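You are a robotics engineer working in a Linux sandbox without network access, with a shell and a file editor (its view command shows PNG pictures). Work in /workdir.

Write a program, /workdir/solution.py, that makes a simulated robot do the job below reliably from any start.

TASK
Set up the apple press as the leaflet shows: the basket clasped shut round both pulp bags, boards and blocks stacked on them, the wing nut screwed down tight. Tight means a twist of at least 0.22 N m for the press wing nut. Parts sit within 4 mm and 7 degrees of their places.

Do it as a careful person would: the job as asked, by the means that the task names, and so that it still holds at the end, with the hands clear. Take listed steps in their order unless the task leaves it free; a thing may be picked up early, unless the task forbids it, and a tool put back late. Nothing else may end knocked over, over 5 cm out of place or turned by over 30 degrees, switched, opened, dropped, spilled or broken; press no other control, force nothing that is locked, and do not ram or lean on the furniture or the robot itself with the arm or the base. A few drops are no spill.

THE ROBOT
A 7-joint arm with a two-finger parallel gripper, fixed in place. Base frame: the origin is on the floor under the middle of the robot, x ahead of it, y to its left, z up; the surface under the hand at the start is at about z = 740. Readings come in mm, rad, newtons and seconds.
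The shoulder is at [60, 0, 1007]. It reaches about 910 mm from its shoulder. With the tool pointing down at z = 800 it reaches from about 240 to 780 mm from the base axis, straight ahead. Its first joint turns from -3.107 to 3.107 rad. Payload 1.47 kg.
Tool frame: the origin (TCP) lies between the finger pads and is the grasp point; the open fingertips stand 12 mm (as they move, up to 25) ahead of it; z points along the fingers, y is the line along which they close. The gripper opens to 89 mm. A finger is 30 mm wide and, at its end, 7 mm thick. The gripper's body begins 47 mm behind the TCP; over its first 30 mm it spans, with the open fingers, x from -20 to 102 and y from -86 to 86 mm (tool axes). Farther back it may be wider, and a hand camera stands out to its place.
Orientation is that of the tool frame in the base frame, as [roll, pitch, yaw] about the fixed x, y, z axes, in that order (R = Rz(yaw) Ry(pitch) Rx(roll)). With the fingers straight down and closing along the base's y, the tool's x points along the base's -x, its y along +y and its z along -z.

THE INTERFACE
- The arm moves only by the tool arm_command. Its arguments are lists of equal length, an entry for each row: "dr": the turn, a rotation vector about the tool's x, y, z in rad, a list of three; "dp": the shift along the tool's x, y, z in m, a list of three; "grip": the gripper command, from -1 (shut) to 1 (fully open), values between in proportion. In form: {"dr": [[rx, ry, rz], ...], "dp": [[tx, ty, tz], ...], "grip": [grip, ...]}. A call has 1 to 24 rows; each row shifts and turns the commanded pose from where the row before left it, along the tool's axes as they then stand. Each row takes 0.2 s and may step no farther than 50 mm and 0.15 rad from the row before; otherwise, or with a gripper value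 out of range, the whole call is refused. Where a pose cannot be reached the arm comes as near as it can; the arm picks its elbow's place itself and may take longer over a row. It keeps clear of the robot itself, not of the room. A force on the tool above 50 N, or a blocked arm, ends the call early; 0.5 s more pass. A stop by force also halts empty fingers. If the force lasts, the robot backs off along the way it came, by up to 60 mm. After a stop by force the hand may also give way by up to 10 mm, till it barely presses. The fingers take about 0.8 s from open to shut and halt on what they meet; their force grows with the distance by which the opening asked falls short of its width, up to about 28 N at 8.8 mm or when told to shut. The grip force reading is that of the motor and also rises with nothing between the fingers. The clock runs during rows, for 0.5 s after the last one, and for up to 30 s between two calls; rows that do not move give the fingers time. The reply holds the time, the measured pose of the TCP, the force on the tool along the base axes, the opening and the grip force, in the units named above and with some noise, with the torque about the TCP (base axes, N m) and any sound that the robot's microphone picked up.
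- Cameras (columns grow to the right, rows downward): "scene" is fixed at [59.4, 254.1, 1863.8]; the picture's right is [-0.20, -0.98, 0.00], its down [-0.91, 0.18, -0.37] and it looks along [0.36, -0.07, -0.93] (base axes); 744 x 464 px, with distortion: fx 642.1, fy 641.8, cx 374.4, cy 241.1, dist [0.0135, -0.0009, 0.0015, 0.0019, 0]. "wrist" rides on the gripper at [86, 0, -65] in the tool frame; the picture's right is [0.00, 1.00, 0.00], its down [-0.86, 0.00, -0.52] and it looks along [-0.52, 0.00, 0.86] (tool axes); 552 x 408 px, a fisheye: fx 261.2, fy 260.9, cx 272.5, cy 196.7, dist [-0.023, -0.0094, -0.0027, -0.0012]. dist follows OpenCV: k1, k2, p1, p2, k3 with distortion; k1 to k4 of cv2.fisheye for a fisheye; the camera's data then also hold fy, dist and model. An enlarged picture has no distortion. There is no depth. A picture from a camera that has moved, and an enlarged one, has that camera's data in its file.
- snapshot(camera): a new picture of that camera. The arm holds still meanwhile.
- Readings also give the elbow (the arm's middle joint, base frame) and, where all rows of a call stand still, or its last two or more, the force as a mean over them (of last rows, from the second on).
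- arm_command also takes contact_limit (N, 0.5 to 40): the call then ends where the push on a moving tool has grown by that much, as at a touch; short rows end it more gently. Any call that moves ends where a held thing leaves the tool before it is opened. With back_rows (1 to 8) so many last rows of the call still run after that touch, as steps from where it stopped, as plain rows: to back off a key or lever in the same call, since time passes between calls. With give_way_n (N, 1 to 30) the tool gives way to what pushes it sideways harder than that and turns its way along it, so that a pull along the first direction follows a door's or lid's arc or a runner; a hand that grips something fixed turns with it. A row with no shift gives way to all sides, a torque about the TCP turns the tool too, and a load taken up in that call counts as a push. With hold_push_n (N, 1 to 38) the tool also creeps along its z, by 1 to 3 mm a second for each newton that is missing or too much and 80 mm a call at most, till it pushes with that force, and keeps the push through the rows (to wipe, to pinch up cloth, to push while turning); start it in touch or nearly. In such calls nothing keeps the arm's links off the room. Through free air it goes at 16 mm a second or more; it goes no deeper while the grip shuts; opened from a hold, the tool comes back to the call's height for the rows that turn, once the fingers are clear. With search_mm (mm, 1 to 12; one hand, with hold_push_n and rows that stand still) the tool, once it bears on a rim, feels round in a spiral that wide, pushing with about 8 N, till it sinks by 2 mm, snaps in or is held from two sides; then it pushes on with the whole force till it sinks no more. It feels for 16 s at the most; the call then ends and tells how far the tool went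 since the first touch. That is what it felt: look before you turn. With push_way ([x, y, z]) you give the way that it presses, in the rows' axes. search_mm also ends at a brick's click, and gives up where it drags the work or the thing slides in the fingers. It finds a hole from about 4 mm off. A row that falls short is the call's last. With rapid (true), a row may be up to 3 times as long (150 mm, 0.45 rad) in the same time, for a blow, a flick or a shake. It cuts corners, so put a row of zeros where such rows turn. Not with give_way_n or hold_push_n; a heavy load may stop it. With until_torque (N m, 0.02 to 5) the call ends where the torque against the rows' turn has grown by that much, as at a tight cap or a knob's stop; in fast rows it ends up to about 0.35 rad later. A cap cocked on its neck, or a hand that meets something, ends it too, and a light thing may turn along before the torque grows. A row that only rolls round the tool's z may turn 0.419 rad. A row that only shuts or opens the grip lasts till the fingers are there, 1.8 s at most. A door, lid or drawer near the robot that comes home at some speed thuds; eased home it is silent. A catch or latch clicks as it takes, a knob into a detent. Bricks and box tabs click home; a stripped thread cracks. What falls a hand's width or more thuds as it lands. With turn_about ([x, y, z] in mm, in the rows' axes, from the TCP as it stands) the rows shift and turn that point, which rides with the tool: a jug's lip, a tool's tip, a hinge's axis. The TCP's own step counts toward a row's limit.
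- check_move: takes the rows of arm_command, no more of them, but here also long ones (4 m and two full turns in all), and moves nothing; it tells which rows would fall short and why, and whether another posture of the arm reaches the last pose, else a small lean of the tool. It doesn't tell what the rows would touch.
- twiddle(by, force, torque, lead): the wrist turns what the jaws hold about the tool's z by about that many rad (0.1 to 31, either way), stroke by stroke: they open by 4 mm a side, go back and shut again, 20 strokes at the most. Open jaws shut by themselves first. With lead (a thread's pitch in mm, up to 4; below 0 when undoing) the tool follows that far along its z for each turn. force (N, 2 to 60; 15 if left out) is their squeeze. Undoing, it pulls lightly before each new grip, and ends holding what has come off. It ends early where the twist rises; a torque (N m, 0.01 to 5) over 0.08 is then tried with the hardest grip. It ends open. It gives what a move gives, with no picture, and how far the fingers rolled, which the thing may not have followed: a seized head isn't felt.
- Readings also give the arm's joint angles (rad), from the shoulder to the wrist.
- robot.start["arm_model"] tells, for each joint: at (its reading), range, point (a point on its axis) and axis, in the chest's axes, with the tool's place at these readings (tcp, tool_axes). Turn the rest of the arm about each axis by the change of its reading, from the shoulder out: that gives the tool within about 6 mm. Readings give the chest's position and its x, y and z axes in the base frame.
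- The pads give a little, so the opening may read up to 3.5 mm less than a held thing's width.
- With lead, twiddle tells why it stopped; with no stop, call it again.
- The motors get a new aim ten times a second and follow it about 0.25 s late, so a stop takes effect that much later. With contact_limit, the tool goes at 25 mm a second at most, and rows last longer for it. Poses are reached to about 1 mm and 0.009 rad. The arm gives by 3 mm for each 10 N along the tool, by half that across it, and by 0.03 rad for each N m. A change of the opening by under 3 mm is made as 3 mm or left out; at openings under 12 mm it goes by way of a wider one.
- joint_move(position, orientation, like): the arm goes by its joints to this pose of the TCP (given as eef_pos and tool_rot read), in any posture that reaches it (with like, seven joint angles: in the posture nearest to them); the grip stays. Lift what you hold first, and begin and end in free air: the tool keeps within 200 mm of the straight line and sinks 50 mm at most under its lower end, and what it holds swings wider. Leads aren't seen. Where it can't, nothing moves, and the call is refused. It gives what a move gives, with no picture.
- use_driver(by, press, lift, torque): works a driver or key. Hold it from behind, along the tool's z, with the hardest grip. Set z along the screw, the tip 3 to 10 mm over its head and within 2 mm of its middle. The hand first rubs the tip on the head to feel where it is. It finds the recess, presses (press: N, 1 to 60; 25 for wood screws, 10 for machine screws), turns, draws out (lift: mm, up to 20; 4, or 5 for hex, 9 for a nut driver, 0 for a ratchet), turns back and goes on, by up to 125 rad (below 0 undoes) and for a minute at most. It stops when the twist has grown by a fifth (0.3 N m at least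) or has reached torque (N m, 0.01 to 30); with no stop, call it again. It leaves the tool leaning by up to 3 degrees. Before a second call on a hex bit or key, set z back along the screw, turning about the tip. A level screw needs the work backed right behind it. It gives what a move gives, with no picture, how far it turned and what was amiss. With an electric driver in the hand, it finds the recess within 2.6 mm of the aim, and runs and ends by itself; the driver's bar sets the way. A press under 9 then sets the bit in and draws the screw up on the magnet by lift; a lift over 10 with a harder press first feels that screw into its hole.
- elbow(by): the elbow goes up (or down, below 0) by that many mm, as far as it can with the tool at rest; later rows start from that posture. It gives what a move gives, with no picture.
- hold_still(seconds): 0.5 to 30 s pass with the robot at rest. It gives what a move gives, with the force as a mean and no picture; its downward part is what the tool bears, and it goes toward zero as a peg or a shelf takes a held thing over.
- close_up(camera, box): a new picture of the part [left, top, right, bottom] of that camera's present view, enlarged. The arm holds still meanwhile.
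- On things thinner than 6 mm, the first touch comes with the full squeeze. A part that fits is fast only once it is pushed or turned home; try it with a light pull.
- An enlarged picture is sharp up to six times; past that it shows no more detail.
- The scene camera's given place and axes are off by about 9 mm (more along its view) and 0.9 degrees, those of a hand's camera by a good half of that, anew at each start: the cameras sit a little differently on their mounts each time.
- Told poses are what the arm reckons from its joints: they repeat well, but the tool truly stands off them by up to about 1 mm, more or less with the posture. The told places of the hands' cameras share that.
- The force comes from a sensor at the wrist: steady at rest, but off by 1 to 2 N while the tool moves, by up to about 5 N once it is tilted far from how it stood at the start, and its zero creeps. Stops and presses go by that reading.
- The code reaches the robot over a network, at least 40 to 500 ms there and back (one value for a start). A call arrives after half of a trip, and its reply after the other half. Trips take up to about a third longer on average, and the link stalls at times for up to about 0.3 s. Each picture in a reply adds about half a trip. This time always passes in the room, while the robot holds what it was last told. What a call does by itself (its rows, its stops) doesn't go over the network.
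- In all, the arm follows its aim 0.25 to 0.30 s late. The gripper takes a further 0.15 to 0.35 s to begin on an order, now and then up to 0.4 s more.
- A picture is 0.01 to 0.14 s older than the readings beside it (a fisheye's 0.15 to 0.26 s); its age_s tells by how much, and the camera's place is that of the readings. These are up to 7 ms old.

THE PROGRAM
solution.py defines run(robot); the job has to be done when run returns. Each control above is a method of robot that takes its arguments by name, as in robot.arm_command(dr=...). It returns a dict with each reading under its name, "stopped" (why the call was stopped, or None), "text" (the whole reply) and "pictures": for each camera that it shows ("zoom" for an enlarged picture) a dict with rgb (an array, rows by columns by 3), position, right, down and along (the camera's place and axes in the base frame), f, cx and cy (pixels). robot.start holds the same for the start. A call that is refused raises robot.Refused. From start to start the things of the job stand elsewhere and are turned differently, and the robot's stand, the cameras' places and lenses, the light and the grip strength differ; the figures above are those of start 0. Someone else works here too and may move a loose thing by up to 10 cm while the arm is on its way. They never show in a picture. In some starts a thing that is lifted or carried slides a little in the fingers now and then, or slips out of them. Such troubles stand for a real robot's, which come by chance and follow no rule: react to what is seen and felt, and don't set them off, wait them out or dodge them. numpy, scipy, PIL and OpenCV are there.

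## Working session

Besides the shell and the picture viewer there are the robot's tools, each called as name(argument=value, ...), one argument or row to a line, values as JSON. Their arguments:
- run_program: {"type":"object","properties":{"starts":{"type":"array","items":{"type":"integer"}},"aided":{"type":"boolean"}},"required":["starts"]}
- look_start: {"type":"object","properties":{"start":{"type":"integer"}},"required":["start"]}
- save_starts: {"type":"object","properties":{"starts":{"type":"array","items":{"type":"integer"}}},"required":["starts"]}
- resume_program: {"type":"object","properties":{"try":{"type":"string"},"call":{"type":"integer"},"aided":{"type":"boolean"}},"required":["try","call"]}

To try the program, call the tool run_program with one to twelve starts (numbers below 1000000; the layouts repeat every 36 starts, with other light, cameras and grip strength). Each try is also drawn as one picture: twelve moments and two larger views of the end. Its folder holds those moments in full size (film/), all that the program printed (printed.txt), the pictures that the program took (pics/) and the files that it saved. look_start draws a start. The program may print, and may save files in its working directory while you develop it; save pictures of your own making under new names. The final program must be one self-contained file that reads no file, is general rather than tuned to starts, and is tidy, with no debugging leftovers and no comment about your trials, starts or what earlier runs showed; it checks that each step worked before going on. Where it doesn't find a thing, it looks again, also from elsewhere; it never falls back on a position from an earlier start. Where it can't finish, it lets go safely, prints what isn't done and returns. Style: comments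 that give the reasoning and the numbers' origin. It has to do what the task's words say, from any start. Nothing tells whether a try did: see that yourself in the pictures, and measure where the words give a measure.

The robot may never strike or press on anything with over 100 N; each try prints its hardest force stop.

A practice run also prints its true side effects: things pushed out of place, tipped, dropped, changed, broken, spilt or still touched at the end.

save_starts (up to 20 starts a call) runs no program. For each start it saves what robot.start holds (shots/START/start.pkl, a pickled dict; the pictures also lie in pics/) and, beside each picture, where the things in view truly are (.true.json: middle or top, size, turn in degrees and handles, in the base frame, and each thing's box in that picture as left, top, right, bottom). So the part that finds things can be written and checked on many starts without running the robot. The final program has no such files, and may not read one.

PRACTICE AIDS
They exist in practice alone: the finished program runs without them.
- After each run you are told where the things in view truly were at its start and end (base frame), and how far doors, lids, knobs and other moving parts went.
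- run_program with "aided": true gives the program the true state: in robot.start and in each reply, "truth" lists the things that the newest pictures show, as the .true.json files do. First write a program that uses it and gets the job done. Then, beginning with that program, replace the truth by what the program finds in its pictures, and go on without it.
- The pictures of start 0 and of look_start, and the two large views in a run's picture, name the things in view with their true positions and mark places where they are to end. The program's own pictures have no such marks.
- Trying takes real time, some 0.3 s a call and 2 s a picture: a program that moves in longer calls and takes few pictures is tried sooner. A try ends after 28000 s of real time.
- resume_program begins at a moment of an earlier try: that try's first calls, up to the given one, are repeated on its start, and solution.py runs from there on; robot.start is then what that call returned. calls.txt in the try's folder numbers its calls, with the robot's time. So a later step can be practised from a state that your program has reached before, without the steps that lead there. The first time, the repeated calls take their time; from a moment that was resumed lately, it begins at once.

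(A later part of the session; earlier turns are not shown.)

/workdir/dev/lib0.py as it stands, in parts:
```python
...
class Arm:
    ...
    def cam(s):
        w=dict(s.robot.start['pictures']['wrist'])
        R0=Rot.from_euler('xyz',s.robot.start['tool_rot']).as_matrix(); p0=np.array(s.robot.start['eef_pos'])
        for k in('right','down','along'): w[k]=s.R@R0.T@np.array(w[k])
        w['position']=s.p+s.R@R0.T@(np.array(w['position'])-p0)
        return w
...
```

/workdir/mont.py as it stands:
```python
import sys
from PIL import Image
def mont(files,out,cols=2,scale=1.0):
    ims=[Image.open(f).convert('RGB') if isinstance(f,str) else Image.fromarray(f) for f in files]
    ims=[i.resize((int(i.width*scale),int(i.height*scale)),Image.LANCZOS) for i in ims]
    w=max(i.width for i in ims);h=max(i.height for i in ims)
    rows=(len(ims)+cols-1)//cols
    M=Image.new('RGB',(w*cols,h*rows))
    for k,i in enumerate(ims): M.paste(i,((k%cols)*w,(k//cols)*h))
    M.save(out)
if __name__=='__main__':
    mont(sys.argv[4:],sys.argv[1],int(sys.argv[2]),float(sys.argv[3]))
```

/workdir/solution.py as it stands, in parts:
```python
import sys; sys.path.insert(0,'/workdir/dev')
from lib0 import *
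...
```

View /workdir/tmp/a.png

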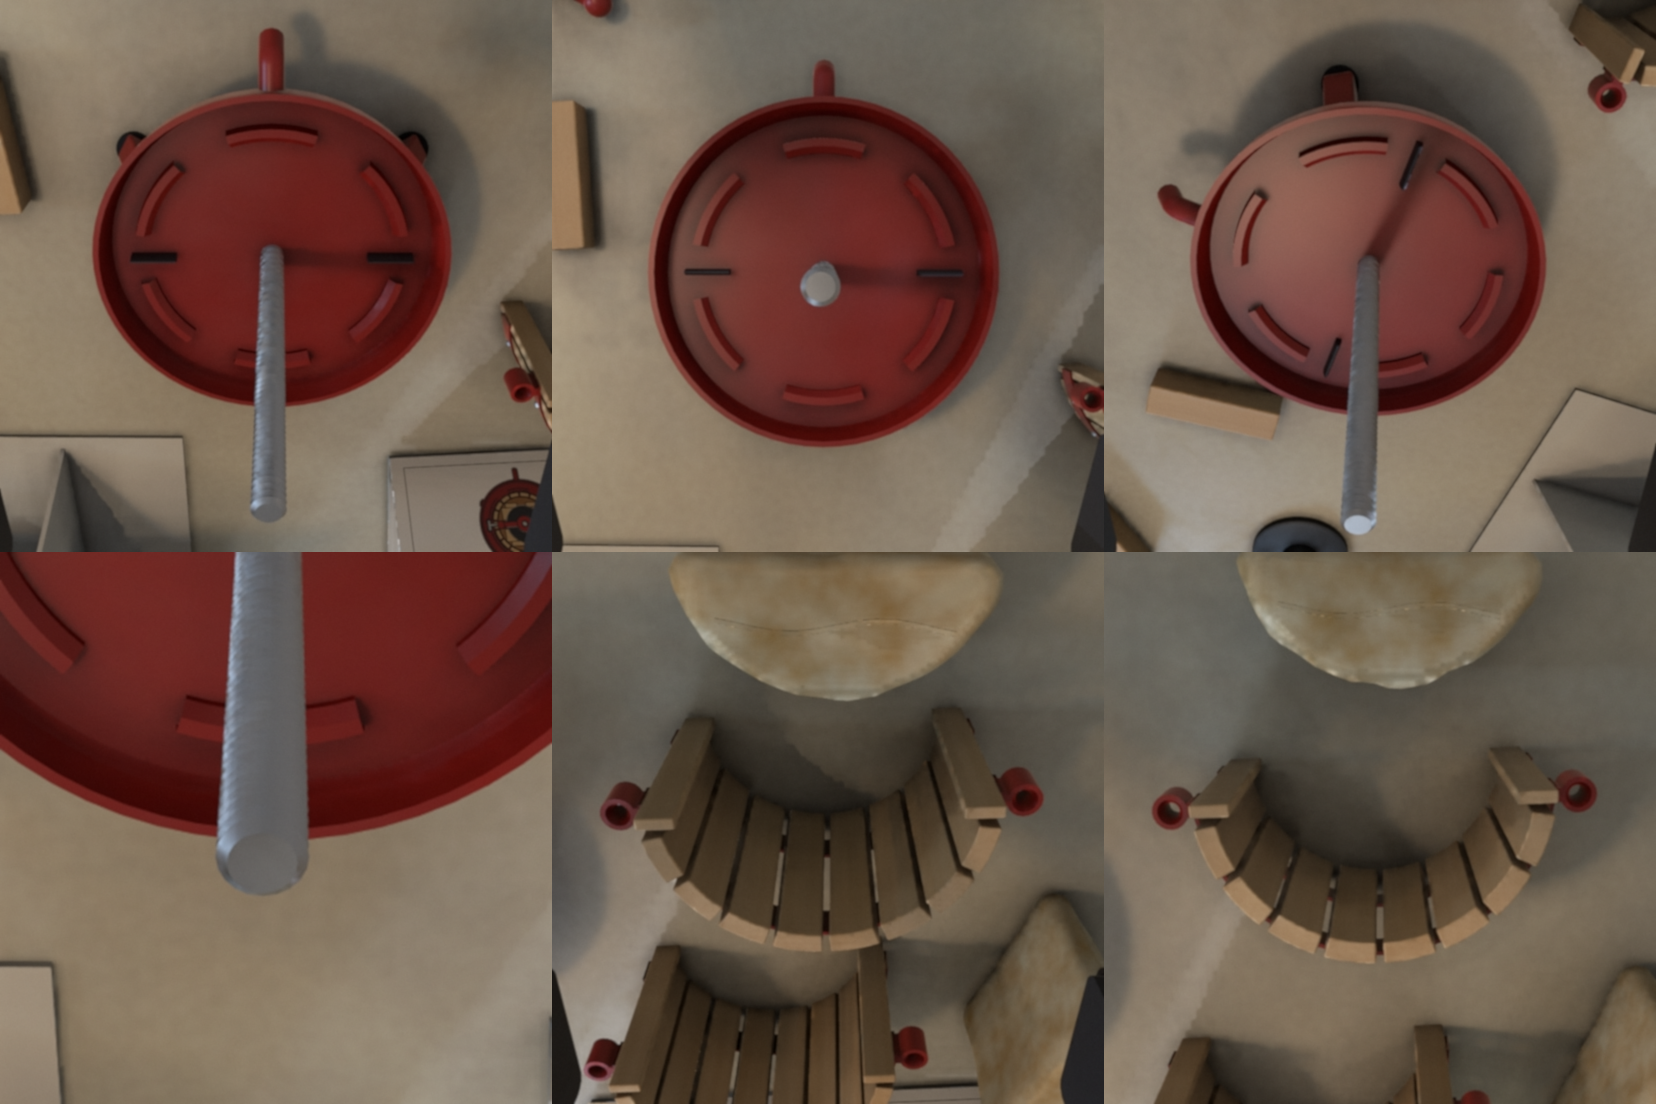

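View /workdir/tmp/b.png

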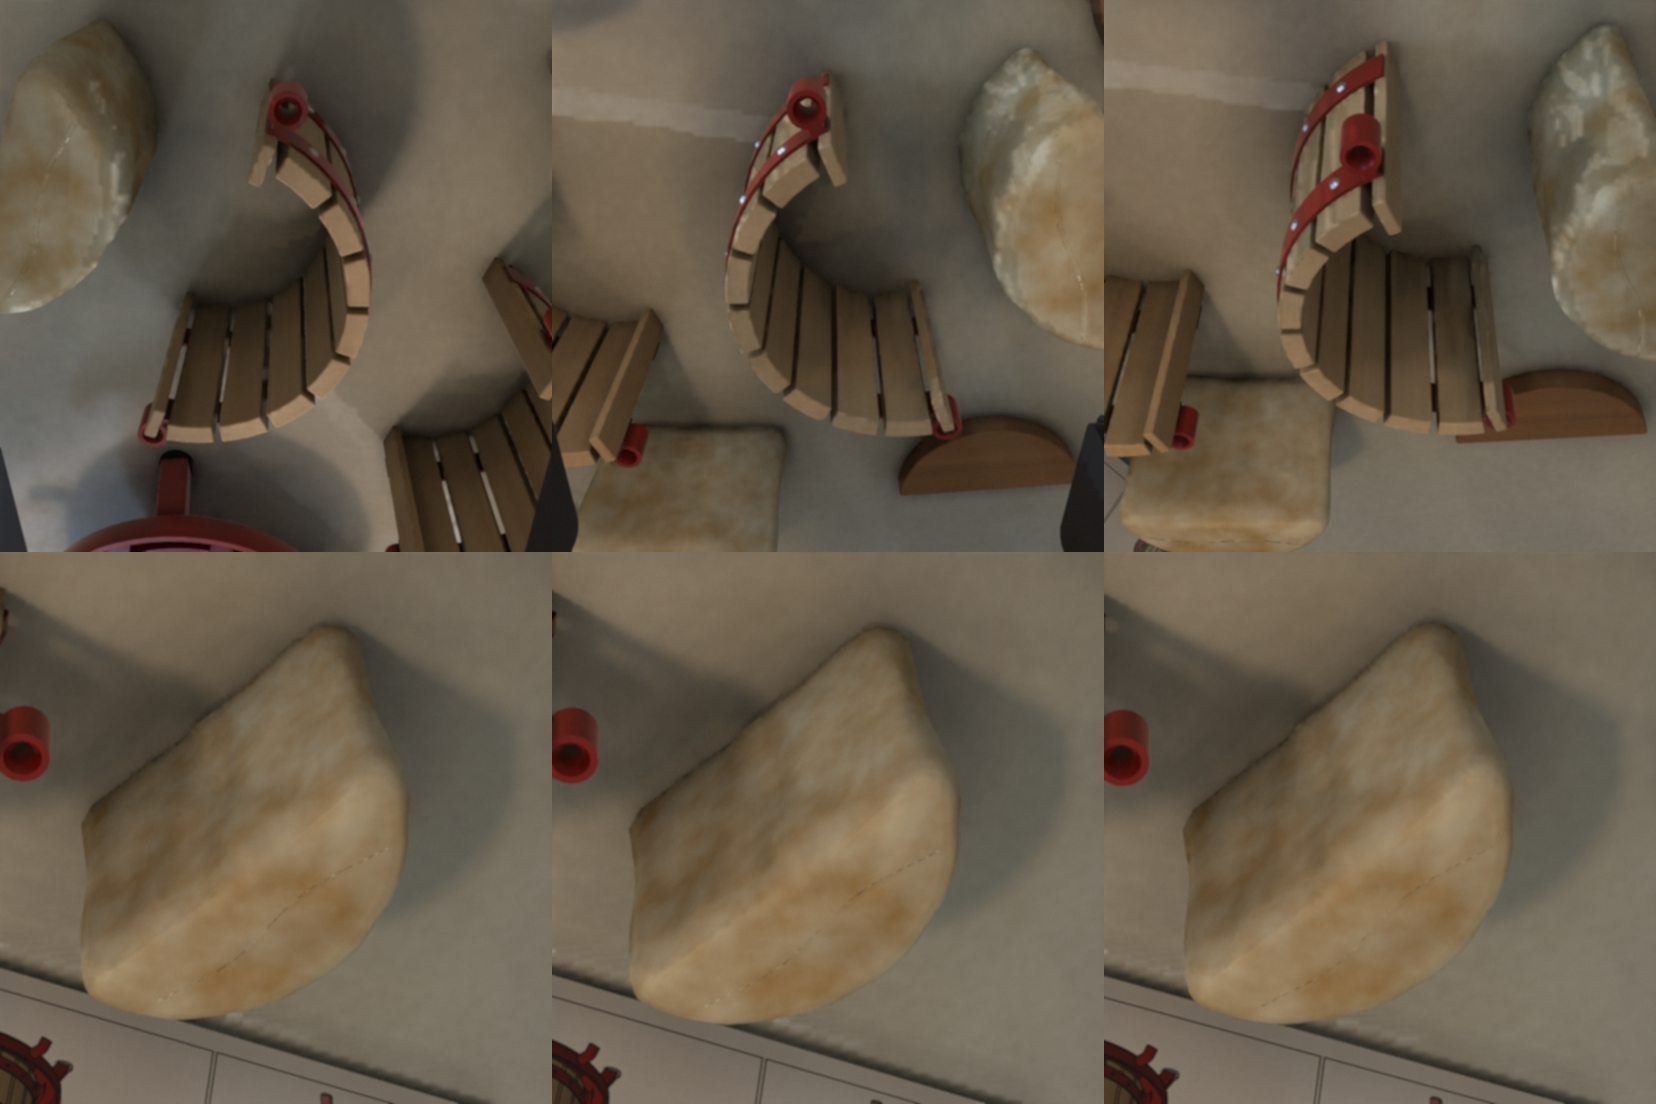

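View /workdir/tmp/c.png

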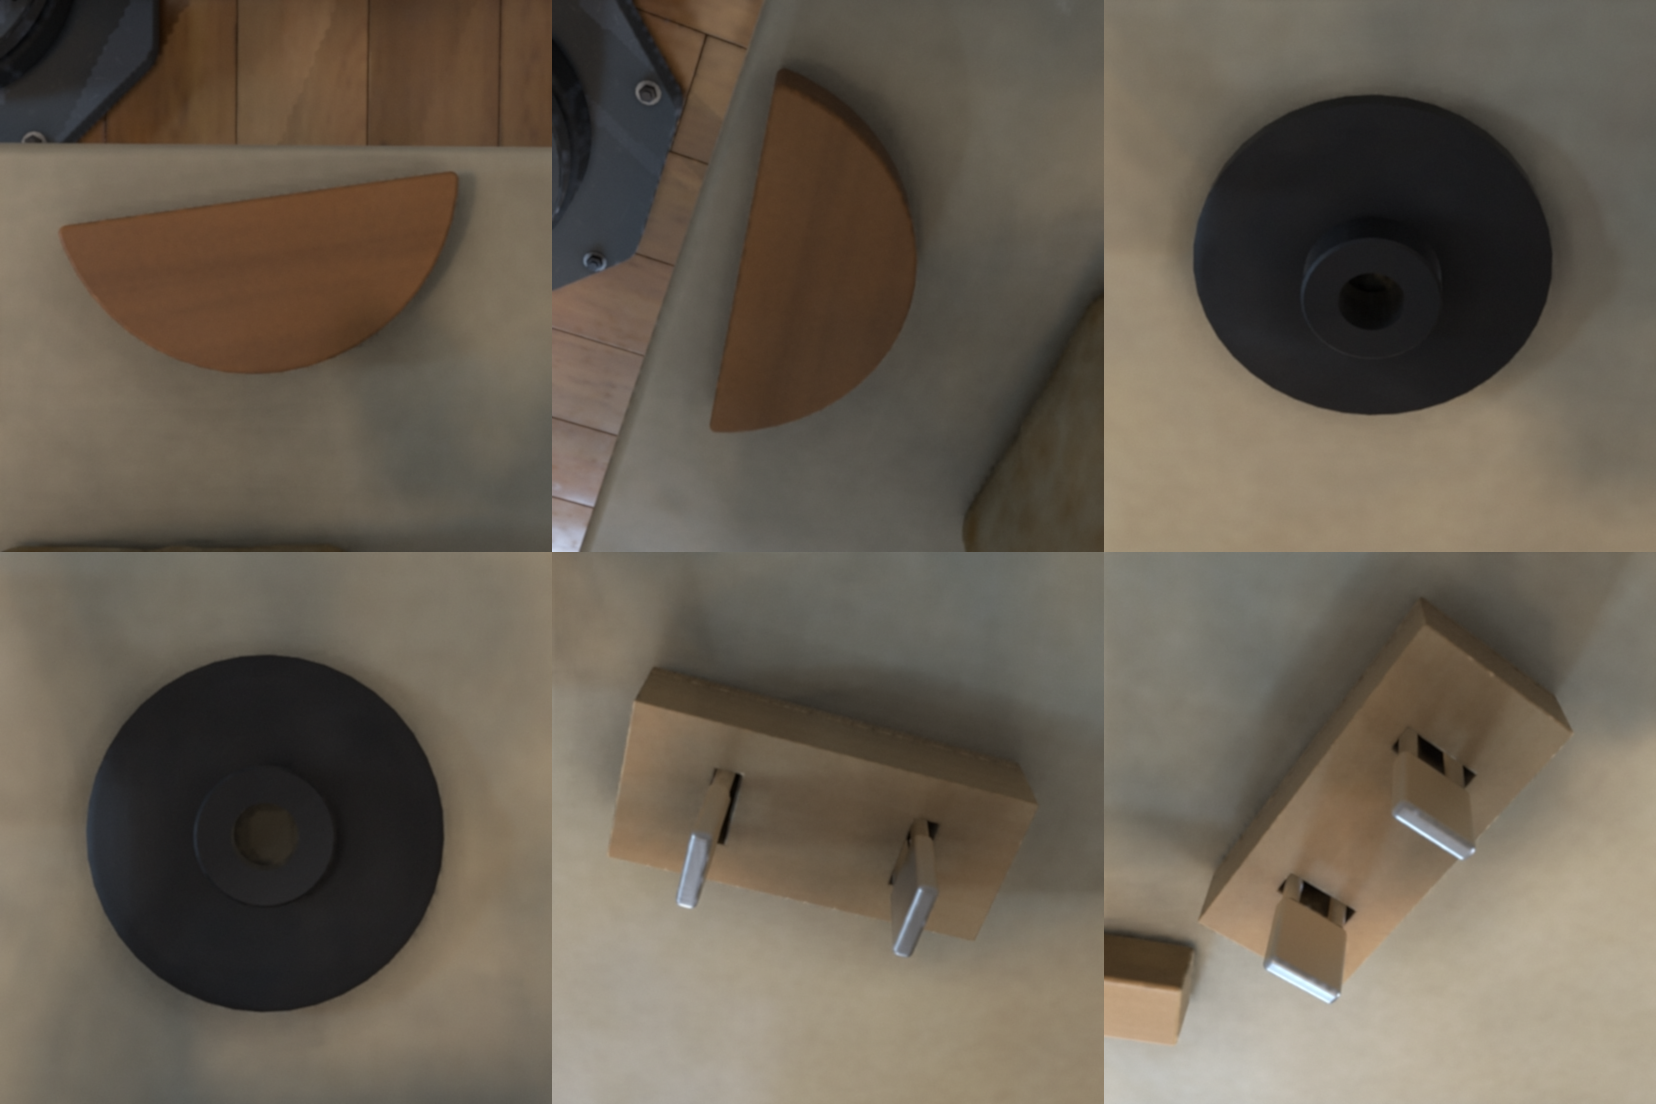

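```bash
cd /workdir; cat > dev/geo.py <<'EOF'
import numpy as np, cv2
from scipy.spatial import ConvexHull
from scipy.spatial.transform import Rotation as Rot
def rot(v): return Rot.from_rotvec(v).as_matrix()
def pose(p=(0,0,0),R=np.eye(3)):
    T=np.eye(4); T[:3,:3]=R; T[:3,3]=p; return T
def flat(x,y,z,yaw): return pose([x,y,z],rot([0,0,yaw]))
def nudge(v): return pose(v[:3],rot(v[3:]))
def apply(T,P): return np.asarray(P,float)@T[:3,:3].T+T[:3,3]
inv=np.linalg.inv
def arc(r,a0=0,a1=360,n=48,at=(0,0)):
    a=np.radians(np.linspace(a0,a1,n+1)); return np.c_[r*np.cos(a),r*np.sin(a)]+at
def lift(xy,z): return np.c_[xy,np.full(len(xy),float(z))]
def prism(xy,z0,z1): return np.r_[lift(xy,z0),lift(xy,z1)]
def box(x0,x1,y0,y1,z0,z1): return prism(np.array([[x0,y0],[x1,y0],[x1,y1],[x0,y1]],float),z0,z1)
class Model:
    def __init__(s,solids=(),wires=(),hidden=(),step=2.5):
        s.planes=[]; A=[];B=[];N1=[];N2=[];own=[]
        s.corners=np.concatenate(list(solids)+list(wires)+list(hidden))
        for k,V in enumerate(list(solids)+list(hidden)):
            h=ConvexHull(V); s.planes.append(np.unique(h.equations.round(5),axis=0))
            if k>=len(solids): continue
            for f,(tri,nb) in enumerate(zip(h.simplices,h.neighbors)):
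                for j in range(3):
                    n1,n2=h.equations[f,:3],h.equations[nb[j],:3]
                    if nb[j]>f and n1@n2<0.99999:
                        A.append(V[tri[j-1]]);B.append(V[tri[j-2]]);N1.append(n1);N2.append(n2);own.append(k)
        for W in wires:
            for a,b in zip(W[:-1],W[1:]):
                A.append(a);B.append(b);N1.append([0,0,0]);N2.append([0,0,0]);own.append(-1)
        A,B=np.array(A),np.array(B); L=np.linalg.norm(B-A,axis=1); n=np.maximum(1,np.round(L/step)).astype(int)
        e=np.repeat(np.arange(len(A)),n); u=np.concatenate([(np.arange(k)+.5)/k for k in n])
        s.P=A[e]+(B-A)[e]*u[:,None]; s.t=((B-A)/L[:,None])[e]; s.w=(L/n/step)[e]
        s.n1,s.n2,s.own=np.array(N1)[e],np.array(N2)[e],np.array(own)[e]
        s.crease=(s.n1*s.n2).sum(1)<0.75
    def blocks(s,eye,P,own=None):
        d=P-eye; hit=np.zeros(len(P),bool); far=1-0.4/np.linalg.norm(d,axis=1)
        for k,E in enumerate(s.planes):
            den=d@E[:,:3].T; num=-(E[:,:3]@eye+E[:,3]+0.05)
            t=num/np.where(np.abs(den)<1e-9,1e-9,den)
            h=np.where(den<0,t,0).max(1)<np.minimum(np.where(den>=0,t,1).min(1),far)
            hit|=h if own is None else h&(own!=k)
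        return hit
    def visible(s,eye):
        d=eye-s.P; f1,f2=(d*s.n1).sum(1)>0,(d*s.n2).sum(1)>0
        i=np.flatnonzero((f1!=f2)|(s.crease&f1)|(s.own<0))
        i=i[~s.blocks(eye,s.P[i],s.own[i])]
        return i,(f1!=f2)[i]
class View:
    def __init__(s,pic):
        s.pic=pic; s.rgb=pic['rgb']
        s.told=pose(pic['position'],Rot.from_matrix(np.array([pic['right'],pic['down'],pic['along']]).T).as_matrix())
        s.f,s.fy,s.cx,s.cy=pic['f'],pic.get('fy',pic['f']),pic['cx'],pic['cy']
        s.k=pic['dist'] if pic.get('model')=='fisheye' else None
        L=np.log(cv2.GaussianBlur(s.rgb.astype(np.float32),(0,0),0.8)+12)
        s.feat=np.dstack([L.mean(2),2*(L[...,0]-L[...,1]),2*(L[...,2]-L[...,1])])
    def pixels(s,X):
        if s.k is None: d=1/np.maximum(X[:,2],1e-3)
        else:
            r=np.hypot(X[:,0],X[:,1]); th=np.arctan2(r,X[:,2]); q=th*th; k=s.k
            d=th*(1+q*(k[0]+q*(k[1]+q*(k[2]+q*k[3]))))/np.maximum(r,1e-9)
        return np.c_[s.f*X[:,0]*d+s.cx,s.fy*X[:,1]*d+s.cy]
def edges(view,model,T,reach,others=()):
    """T: model in camera frame. reach in mm"""
    i,sil=model.visible(inv(T)[:3,3]); X=apply(T,model.P[i])
    for m,To in others:
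        k=~m.blocks(inv(To)[:3,3],apply(inv(To),X)); i,X,sil=i[k],X[k],sil[k]
    uv=view.pixels(X); tg=view.pixels(apply(T,model.P[i]+0.1*model.t[i]))-uv
    sc=view.f/np.linalg.norm(X,axis=1); ln=np.linalg.norm(tg,axis=1)
    H,W=view.feat.shape[:2]
    k=(uv[:,0]>4)&(uv[:,0]<W-5)&(uv[:,1]>4)&(uv[:,1]<H-5)&(ln>0.02*sc)
    i,uv,tg,sc,w=i[k],uv[k],(tg/ln[:,None].clip(1e-9))[k],sc[k],(ln/(0.1*sc))[k]
    if len(i)==0: return None
    n=np.c_[-tg[:,1],tg[:,0]]; px=max(2.5,reach*np.median(sc)); m=int(np.ceil(px))+1; o=np.arange(-m-1,m+2)
    prof=0
    for a in(-1.5,0,1.5):
        Q=(uv+a*tg)[:,None]+o[None,:,None]*n[:,None]
        prof=prof+cv2.remap(view.feat,Q.astype(np.float32),None,cv2.INTER_LINEAR,borderMode=cv2.BORDER_REPLICATE)/3
    g=np.linalg.norm(prof[:,2:]-prof[:,:-2],axis=2)/2
    mid=g[:,1:-1]; peak=(mid>=g[:,:-2])&(mid>g[:,2:])
    j=(np.sqrt(mid)*peak*np.exp(-.5*(o[2:-2]/(.6*px))**2)).argmax(1); r=np.arange(len(i))
    a,b,c=g[r,j],g[r,j+1],g[r,j+2]
    off=o[2:-2][j]+np.clip(.5*(a-c)/np.minimum(a-2*b+c,-1e-9),-.5,.5)
    q=peak[r,j]*b**2/(b**2+0.025**2)
    return dict(i=i,uv=uv+off[:,None]*n,n=n,sc=sc,w=w*model.w[i],q=q,off=off)
def draw(view,model,T,up=2,img=None,col=(0,255,0)):
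    if img is None: img=cv2.resize(np.clip(view.rgb*1.4,0,255).astype(np.uint8),None,fx=up,fy=up,interpolation=cv2.INTER_CUBIC)
    i,_=model.visible(inv(T)[:3,3])
    for u,v in (view.pixels(apply(T,model.P[i]))+.5)*up-.5:
        if abs(u)<1e4 and abs(v)<1e4: cv2.circle(img,(int(round(u*4)),int(round(v*4))),4,col,-1,cv2.LINE_AA,2)
    return img
EOF
cat > dev/meas.py <<'EOF'
import sys; sys.path.insert(0,'/workdir/dev'); sys.path.insert(0,'/workdir')
from geo import *
import pickle
from mont import mont
def joint(items,x0,free,reaches=(4,3,2,1.5,1,.7,.7),verbose=True):
    """items: list of (view, modelfn(x), posefn(x,view)) ; x dict. shape derivatives by nearest-edge matching of fixed topology"""
    x=dict(x0)
    for reach in reaches:
        cache={}
        def M(fn,x,key):
            if (fn,key) not in cache: cache[(fn,key)]=fn(x)
            return cache[(fn,key)]
        Js=[];rs=[];ws=[]
        for v,fn,pf in items:
            m=M(fn,x,None); T=pf(x,v); e=edges(v,m,T,reach)
            if e is None: continue
            P0=m.P[e['i']]
            def res(P,T,x):
                uv=v.pixels(apply(T,P)); 
                if 'df' in x: uv=(uv-[v.cx,v.cy])*(1+x['df'])+[v.cx,v.cy]+np.array([x.get('du',0),x.get('dv',0)])
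                return ((uv-e['uv'])*e['n']).sum(1)/e['sc']
            r=res(P0,T,x); J=np.zeros((len(r),len(free)))
            for k,name in enumerate(free):
                y=dict(x); h=1e-3 if name[0]!='s' else 0.02; y[name]+=h; P=P0
                if name[0]=='s':
                    if not name.startswith('s'+fn.__name__+'_'): continue
                    key=(fn,name,'P')
                    if key not in cache:
                        m2=fn(y)
                        D=np.linalg.norm(m.P[:,None]-m2.P[None],axis=2)+30*(1-np.abs(m.t@m2.t.T))+10*(m.own[:,None]!=m2.own[None])
                        j=D.argmin(1); d=m2.P[j]-m.P; d-=(d*m2.t[j]).sum(1)[:,None]*m2.t[j]; d[np.linalg.norm(d,axis=1)>0.1]=0; cache[key]=d
                    P=P0+cache[key][e['i']]
                J[:,k]=(res(P,pf(y,v),y)-r)/h
            Js.append(J);rs.append(r);ws.append(e['w']*e['q'])
        J=np.concatenate(Js);r=np.concatenate(rs);w=np.concatenate(ws); d=np.zeros(len(free))
        for it in range(6):
            rr=r+J@d; W=w/(1+(rr/(0.3*reach))**2)**2
            d=-np.linalg.solve(J.T@(J*W[:,None])+np.eye(len(free))*.3,J.T@(W*r))
        for k,name in enumerate(free): x[name]+=d[k]
        if verbose: print(reach,'med|r| %.3f'%np.median(np.abs(rr[w>.3])),'n',len(r))
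    return x
HE=['hx','hy','hz','ha','hb','hc']
def he(x): return nudge(np.array([x[k] for k in HE])*[1,1,1,.005,.005,.005])
def onflat(n): return lambda x,v: inv(v.told@he(x))@flat(x[n+'x'],x[n+'y'],x.get(n+'z',x['tz']),np.radians(x.get(n+'a',0)))
def load(run):
    P=pickle.load(open(f'/workdir/runs/{run}/pics.pkl','rb')); return [View(p) for p in P]
def show(items,x,out,cols=3,up=1):
    mont([draw(v,fn(x),pf(x,v),up) for v,fn,pf in items],out,cols)
def pr(x,keys): print({k:round(float(x[k]),2) for k in keys})
EOF
cat > dev/m1.py <<'EOF'
from meas import *
V=[v for v in load('005_start0') if v.k is None]
def block(x): return Model([box(-x['sblock_l']/2,x['sblock_l']/2,-x['sblock_w']/2,x['sblock_w']/2,0,20)])
def holder(x): return Model([box(-50,50,-22,22,0,24)],hidden=[box(-29,-21,-11,11,24,55),box(21,29,-11,11,24,55)])
def plate(x): return Model([prism(arc(x['splate_r'])[1:],0,x['splate_t']),prism(arc(x['splate_b'])[1:],x['splate_t'],x['splate_h'])],[lift(arc(x['splate_i']),x['splate_h'])])
def board(x):
    r,c=x['sboard_r'],x['sboard_c']; a=np.degrees(np.arcsin(c/r)); return Model([prism(arc(r,a,180-a,30),0,14)])
x=dict(tz=740,**{k:0 for k in HE},kx=455,ky=10,ka=4,ox=515,oy=-258,oa=-106,px=552,py=-118,dx=268.3,dy=343.8,da=-82,sblock_l=84,sblock_w=24,splate_r=37,splate_t=5,splate_b=14,splate_h=16,splate_i=6.5,sboard_r=53,sboard_c=7)
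fn=dict(block=(block,'k'),holder=(holder,'o'),plate=(plate,'p'),board=(board,'d'))
items=[(v,fn[v.pic['tag']][0],onflat(fn[v.pic['tag']][1])) for v in V if v.pic['tag'] in fn]
x=joint(items,x,HE,(10,8,6,5))
x=joint(items,x,[k for k in x if k[0]!='s'])
x=joint(items,x,list(x),(1.5,1,.7,.7,.7))
pr(x,x); pickle.dump(x,open('/workdir/tmp/x1.pkl','wb'))
show(items[::2][:9],x,'/workdir/tmp/a.png')
x.update(df=0,du=0,dv=0); x=joint(items,x,[k for k in x if k[0]!='s'],(1,.7,.7,.7)); print(x['df']); pr(x,x)
EOF
cd dev; time python3 m1.py
```

```text
10 med|r| 0.680 n 3483
8 med|r| 0.458 n 3492
6 med|r| 0.437 n 3494
5 med|r| 0.432 n 3494
4 med|r| 0.197 n 3492
3 med|r| 0.187 n 3490
2 med|r| 0.176 n 3490
1.5 med|r| 0.173 n 3490
1 med|r| 0.164 n 3490
0.7 med|r| 0.157 n 3490
0.7 med|r| 0.156 n 3490
1.5 med|r| 0.140 n 3489
1 med|r| 0.119 n 3490
0.7 med|r| 0.112 n 3477
0.7 med|r| 0.108 n 3477
0.7 med|r| 0.107 n 3477
{'tz': 738.96, 'hx': 2.7, 'hy': 1.04, 'hz': -10.87, 'ha': 3.01, 'hb': -2.1, 'hc': -0.36, 'kx': 454.44, 'ky': 8.81, 'ka': 3.29, 'ox': 514.64, 'oy': -260.01, 'oa': -106.17, 'px': 552.06, 'py': -119.8, 'dx': 268.0, 'dy': 342.73, 'da': -82.07, 'sblock_l': 83.33, 'sblock_w': 23.83, 'splate_r': 37.01, 'splate_t': 5.09, 'splate_b': 13.47, 'splate_h': 16.2, 'splate_i': 6.58, 'sboard_r': 53.23, 'sboard_c': 7.89}
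1 med|r| 0.110 n 3477
0.7 med|r| 0.108 n 3477
0.7 med|r| 0.105 n 3478
0.7 med|r| 0.104 n 3478
-0.002277580568217191
{'tz': 738.96, 'hx': 2.9, 'hy': 0.89, 'hz': -10.27, 'ha': 2.91, 'hb': -1.99, 'hc': -0.54, 'kx': 454.43, 'ky': 8.85, 'ka': 3.34, 'ox': 514.66, 'oy': -259.96, 'oa': -106.12, 'px': 552.06, 'py': -119.78, 'dx': 268.0, 'dy': 342.71, 'da': -82.04, 'sblock_l': 83.33, 'sblock_w': 23.83, 'splate_r': 37.01, 'splate_t': 5.09, 'splate_b': 13.47, 'splate_h': 16.2, 'splate_i': 6.58, 'sboard_r': 53.23, 'sboard_c': 7.89, 'df': -0.0, 'du': 1.36, 'dv': -0.06}
real	0m4.023s
user	0m4.795s
sys	0m0.474s
```

View /workdir/tmp/a.png

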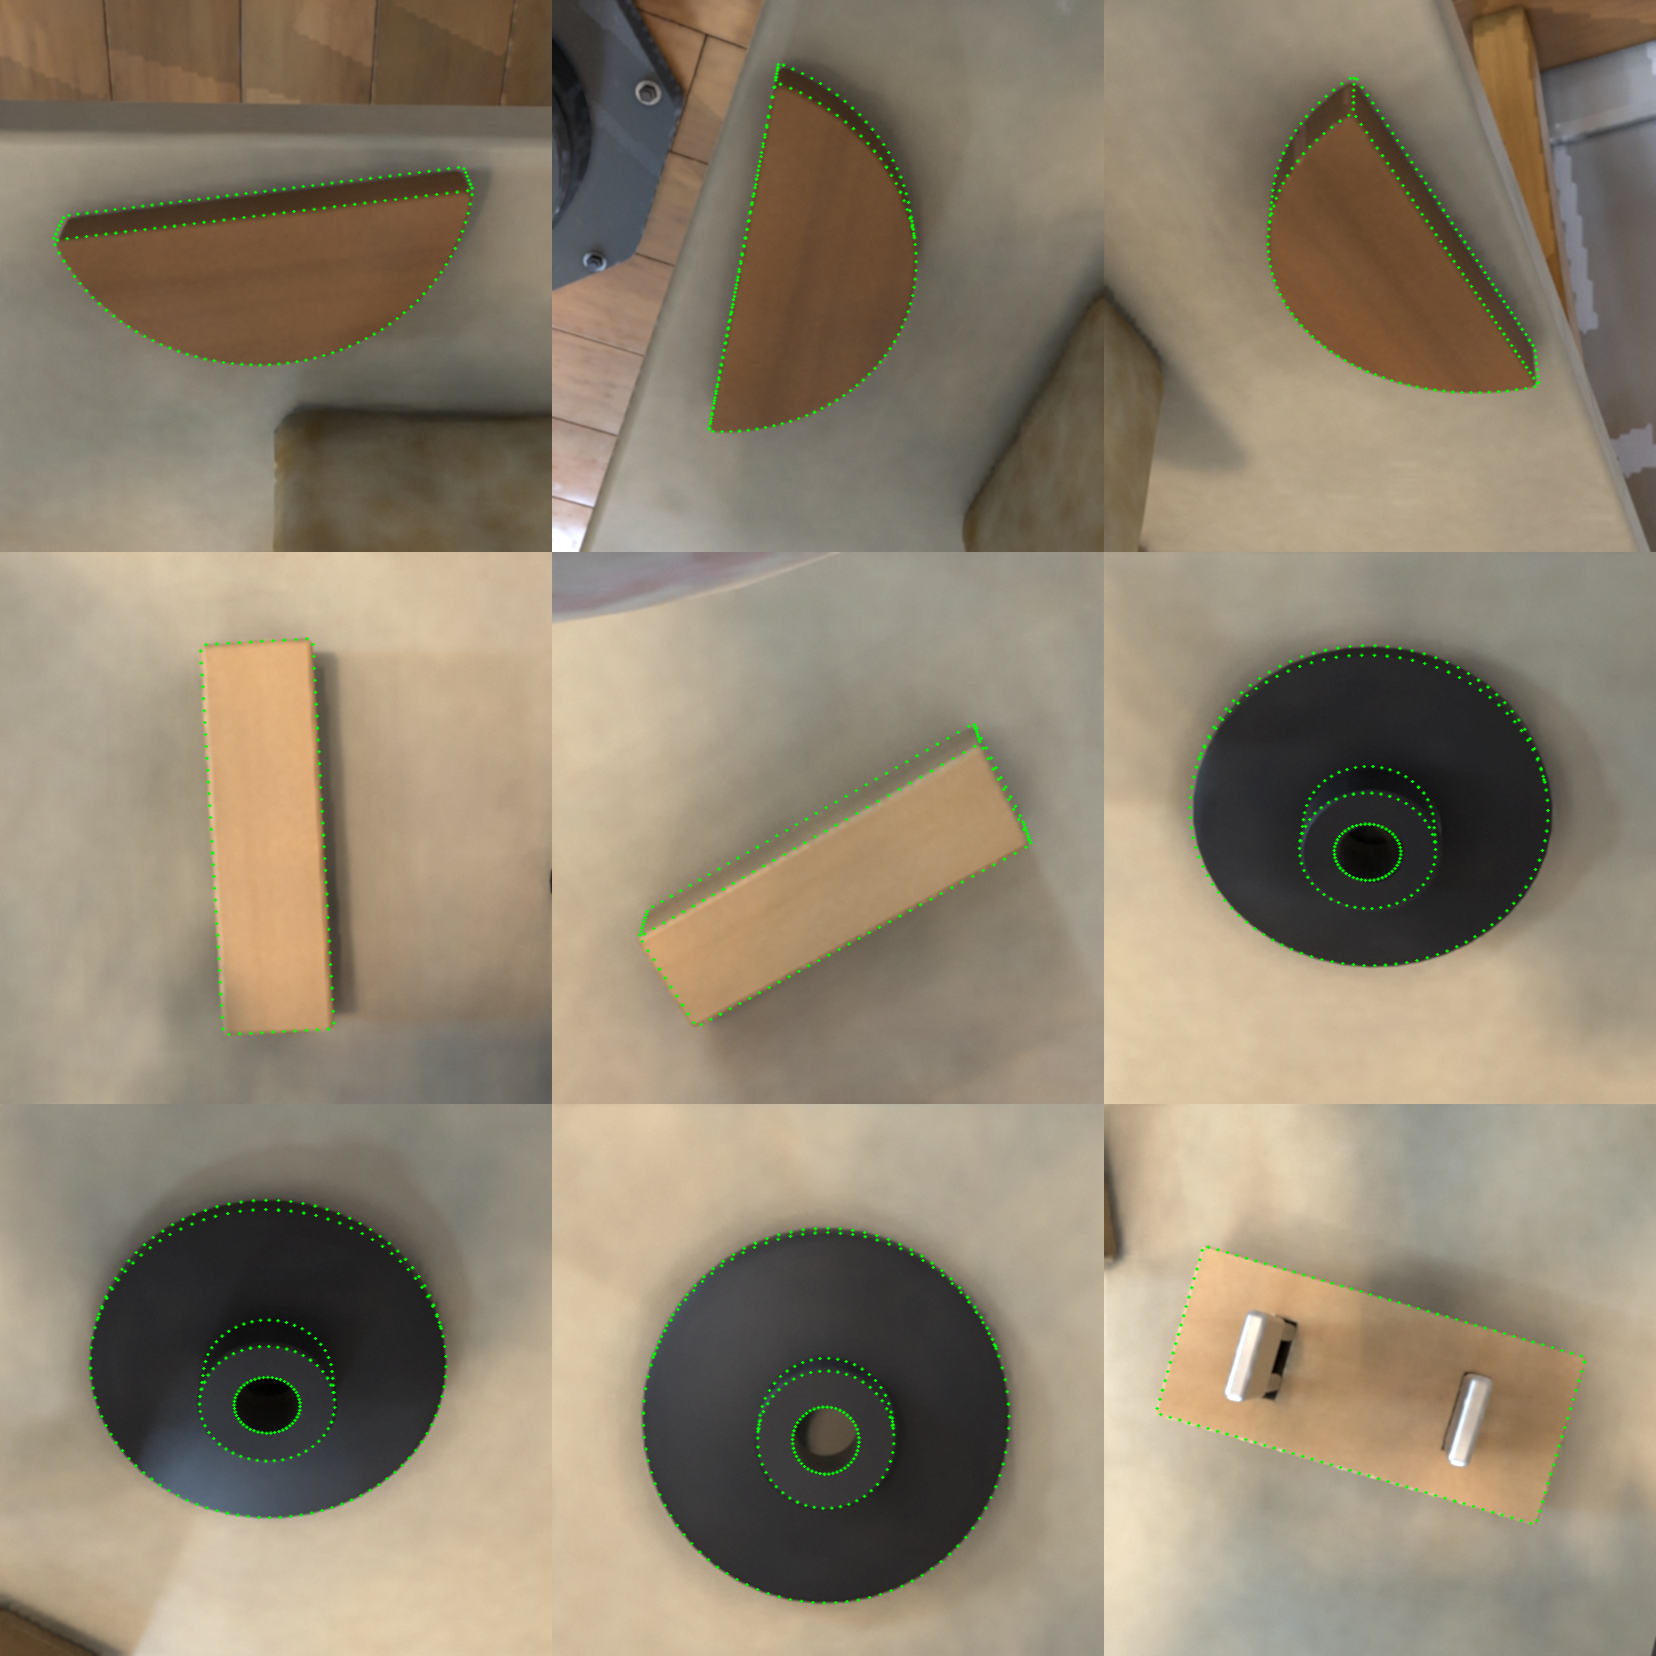

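```bash
cd /workdir/dev; cat > m2.py <<'EOF'
from meas import *
V=[v for v in load('005_start0') if v.k is None]
x=pickle.load(open('/workdir/tmp/x1.pkl','rb'))
def tri(*obs):
    A=0;b=0
    for k,u,v in obs:
        T=V[k].told@he(x); d=T[:3,:3]@[(u-V[k].cx)/V[k].f,(v-V[k].cy)/V[k].f,1]; d/=np.linalg.norm(d)
        M=np.eye(3)-np.outer(d,d); A=A+M; b=b+M@T[:3,3]
    return (np.linalg.solve(A,b)-[0,0,x['tz']]).round(1)
print('spindle top',tri((0,268,511),(1,820-552,285),(2,1357-1104,524)))
print('key in',tri((0,177,257),(1,732-552,272),(2,1340-1104,339)),'out',tri((0,132,258),(1,685-552,272),(2,1326-1104,375)))
print('rim',tri((0,94,250),(1,649-552,272)),tri((0,451,250),(1,998-552,272)))
print('rib end',tri((0,227,135),(1,784-552,149)),tri((0,317,135),(1,864-552,149)))
print('eye',tri((8,619-552,813-552),(9,1169-1104,811-552)),tri((8,1025-552,798-552),(9,1578-1104,793-552),(11,805-552,107),(12,1360-1104,155)))
print('board top',tri((8,637-552,829-552),(9,1191-1104,813-552)),tri((8,673-552,829-552),(9,1228-1104,814-552)))
print('mid gap',tri((8,826-552,950-552),(9,1378-1104,962-552)))
print('clasp',tri((33,687-552,905-552),(35,1467-1104,855-552)),tri((33,903-552,952-552),(35,1335-1104,998-552)))
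EOF
python3 m2.py
```

```text
spindle top [507.5 159.3 215.3]
key in [508.2 108.8  43.9] out [507.8  84.6  46.9]
rim [508.3  62.4  36. ] [508.3 254.2  36.6]
rib end [441.8 137.2  42.1] [441.9 180.6  42.1]
eye [433.5 320.5  80.1] [469.7 447.4 -63. ]
board top [430.4 331.8  96.7] [430.8 343.9  96.1]
mid gap [486.  395.   93.3]
clasp [ 564.7 -297.5  -28.4] [ 501.4 -246.6   96.2]
```

```bash
cd /workdir/dev; cat > m3.py <<'EOF'
from meas import *
V=[v for v in load('005_start0') if v.k is None]
x=pickle.load(open('/workdir/tmp/x1.pkl','rb'))
def sector(r0,r1,a0,a1,n=4): return np.r_[arc(r1,a0,a1,n),arc(r0,a1,a0,1)]
def pan(x):
    g=lambda k:x['span_'+k]; z=g('floor')
    S=[np.r_[prism(arc(g('sr'),n=24)[1:],z,g('top')-g('ch')),lift(arc(g('tr'),n=24)[1:],g('top'))]]
    S+=[box(min(s*g('k0'),s*g('k1')),max(s*g('k0'),s*g('k1')),-g('kw'),g('kw'),z,g('kz')) for s in(1,-1)]
    W=[lift(arc(g('ro'),n=96),g('rim')),lift(arc(g('ri'),n=96),g('rim'))]
    for c in(90,90-g('ra'),90+g('ra'),-90,-90-g('ra'),-90+g('ra')):
        W.append(lift(arc(g('r1'),c-g('rw'),c+g('rw'),8),g('rz'))); W.append(lift(arc(g('r0'),c-g('rw'),c+g('rw'),8),g('rz0')))
        W+=[np.array([[g('r0')*np.cos(a),g('r0')*np.sin(a),g('rz0')],[g('r1')*np.cos(a),g('r1')*np.sin(a),g('rz')]]) for a in np.radians([c-g('rw'),c+g('rw')])]
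    return Model(S,W)
x.update(ax=508,ay=159.5,aa=-90,**{'span_'+k:v for k,v in dict(floor=41,sr=6,top=215,ch=1.5,tr=4.5,k0=50,k1=74,kw=1.5,kz=46,ro=91,ri=88,rim=55,ra=59,rw=17,r1=70,r0=65,rz=47,rz0=43).items()})
it=[(v,pan,onflat('a')) for v in V if v.pic['tag'] in('pan','spindle')]
x=joint(it,x,['ax','ay','aa','span_rim','span_top'],(5,4,3),0)
x=joint(it,x,['ax','ay','aa']+[k for k in x if k.startswith('span')],(3,2,2,1.5,1,1,.7),0)
pr(x,['ax','ay','aa']+[k for k in x if k.startswith('span')])
def bask(x):
    g=lambda k:x['sbask_'+k]; H=g('h')
    S=[prism(sector(g('r0'),g('r1'),90+(k-4)*g('p')+g('g'),90+(k-3)*g('p')-g('g')),0,H) for k in range(8)]
    S+=[box(min(s*g('b0'),s*g('b1')),max(s*g('b0'),s*g('b1')),g('y0'),g('y1'),0,g('bh')) for s in(1,-1)]
    S+=[prism(arc(g('eo'),n=24,at=(s*g('ex'),g('ey')))[1:],g('e0'),g('e1')) for s in(1,-1)]
    W=[lift(arc(g('ei'),n=24,at=(s*g('ex'),g('ey'))),g('e1')) for s in(1,-1)]
    return Model(S,W,step=2)
x.update(bx=423,by=393.5,ba=-87,**{'sbask_'+k:v for k,v in dict(h=94,r0=56,r1=63,p=21,g=1,b0=51,b1=63,y0=2,y1=6,bh=94,eo=6.5,ex=72,ey=7,e0=66,e1=84,ei=4.2).items()})
it2=[(v,bask,onflat('b')) for v in V if v.pic['tag'] in('basket',)]
x=joint(it2,x,['bx','by','ba'],(5,4,3,2),0)
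x=joint(it2,x,['bx','by','ba']+[k for k in x if k.startswith('sbask')],(3,2,2,1.5,1,1,.7,.7,.7),0)
pr(x,['bx','by','ba']+[k for k in x if k.startswith('sbask')])
pickle.dump(x,open('/workdir/tmp/x2.pkl','wb'))
show([it[0],it[5],it[3],it2[0],it2[1],it2[4]],x,'/workdir/tmp/a.png')
EOF
time python3 m3.py
```

```text
{'ax': 508.08, 'ay': 158.41, 'aa': -90.33, 'span_floor': 42.57, 'span_sr': 6.25, 'span_top': 215.11, 'span_ch': 2.74, 'span_tr': 4.83, 'span_k0': 50.67, 'span_k1': 73.28, 'span_kw': 1.45, 'span_kz': 47.95, 'span_ro': 91.0, 'span_ri': 88.04, 'span_rim': 56.9, 'span_ra': 60.17, 'span_rw': 17.89, 'span_r1': 71.42, 'span_r0': 64.71, 'span_rz': 47.69, 'span_rz0': 41.18}
{'bx': 423.6, 'by': 392.91, 'ba': -87.53, 'sbask_h': 94.35, 'sbask_r0': 55.25, 'sbask_r1': 62.31, 'sbask_p': 20.97, 'sbask_g': 0.03, 'sbask_b0': 49.14, 'sbask_b1': 62.5, 'sbask_y0': 1.98, 'sbask_y1': 6.44, 'sbask_bh': 94.2, 'sbask_eo': 6.2, 'sbask_ex': 72.05, 'sbask_ey': 6.1, 'sbask_e0': 69.28, 'sbask_e1': 83.13, 'sbask_ei': 4.38}
real	1m28.687s
user	1m43.914s
sys	0m16.288s
```

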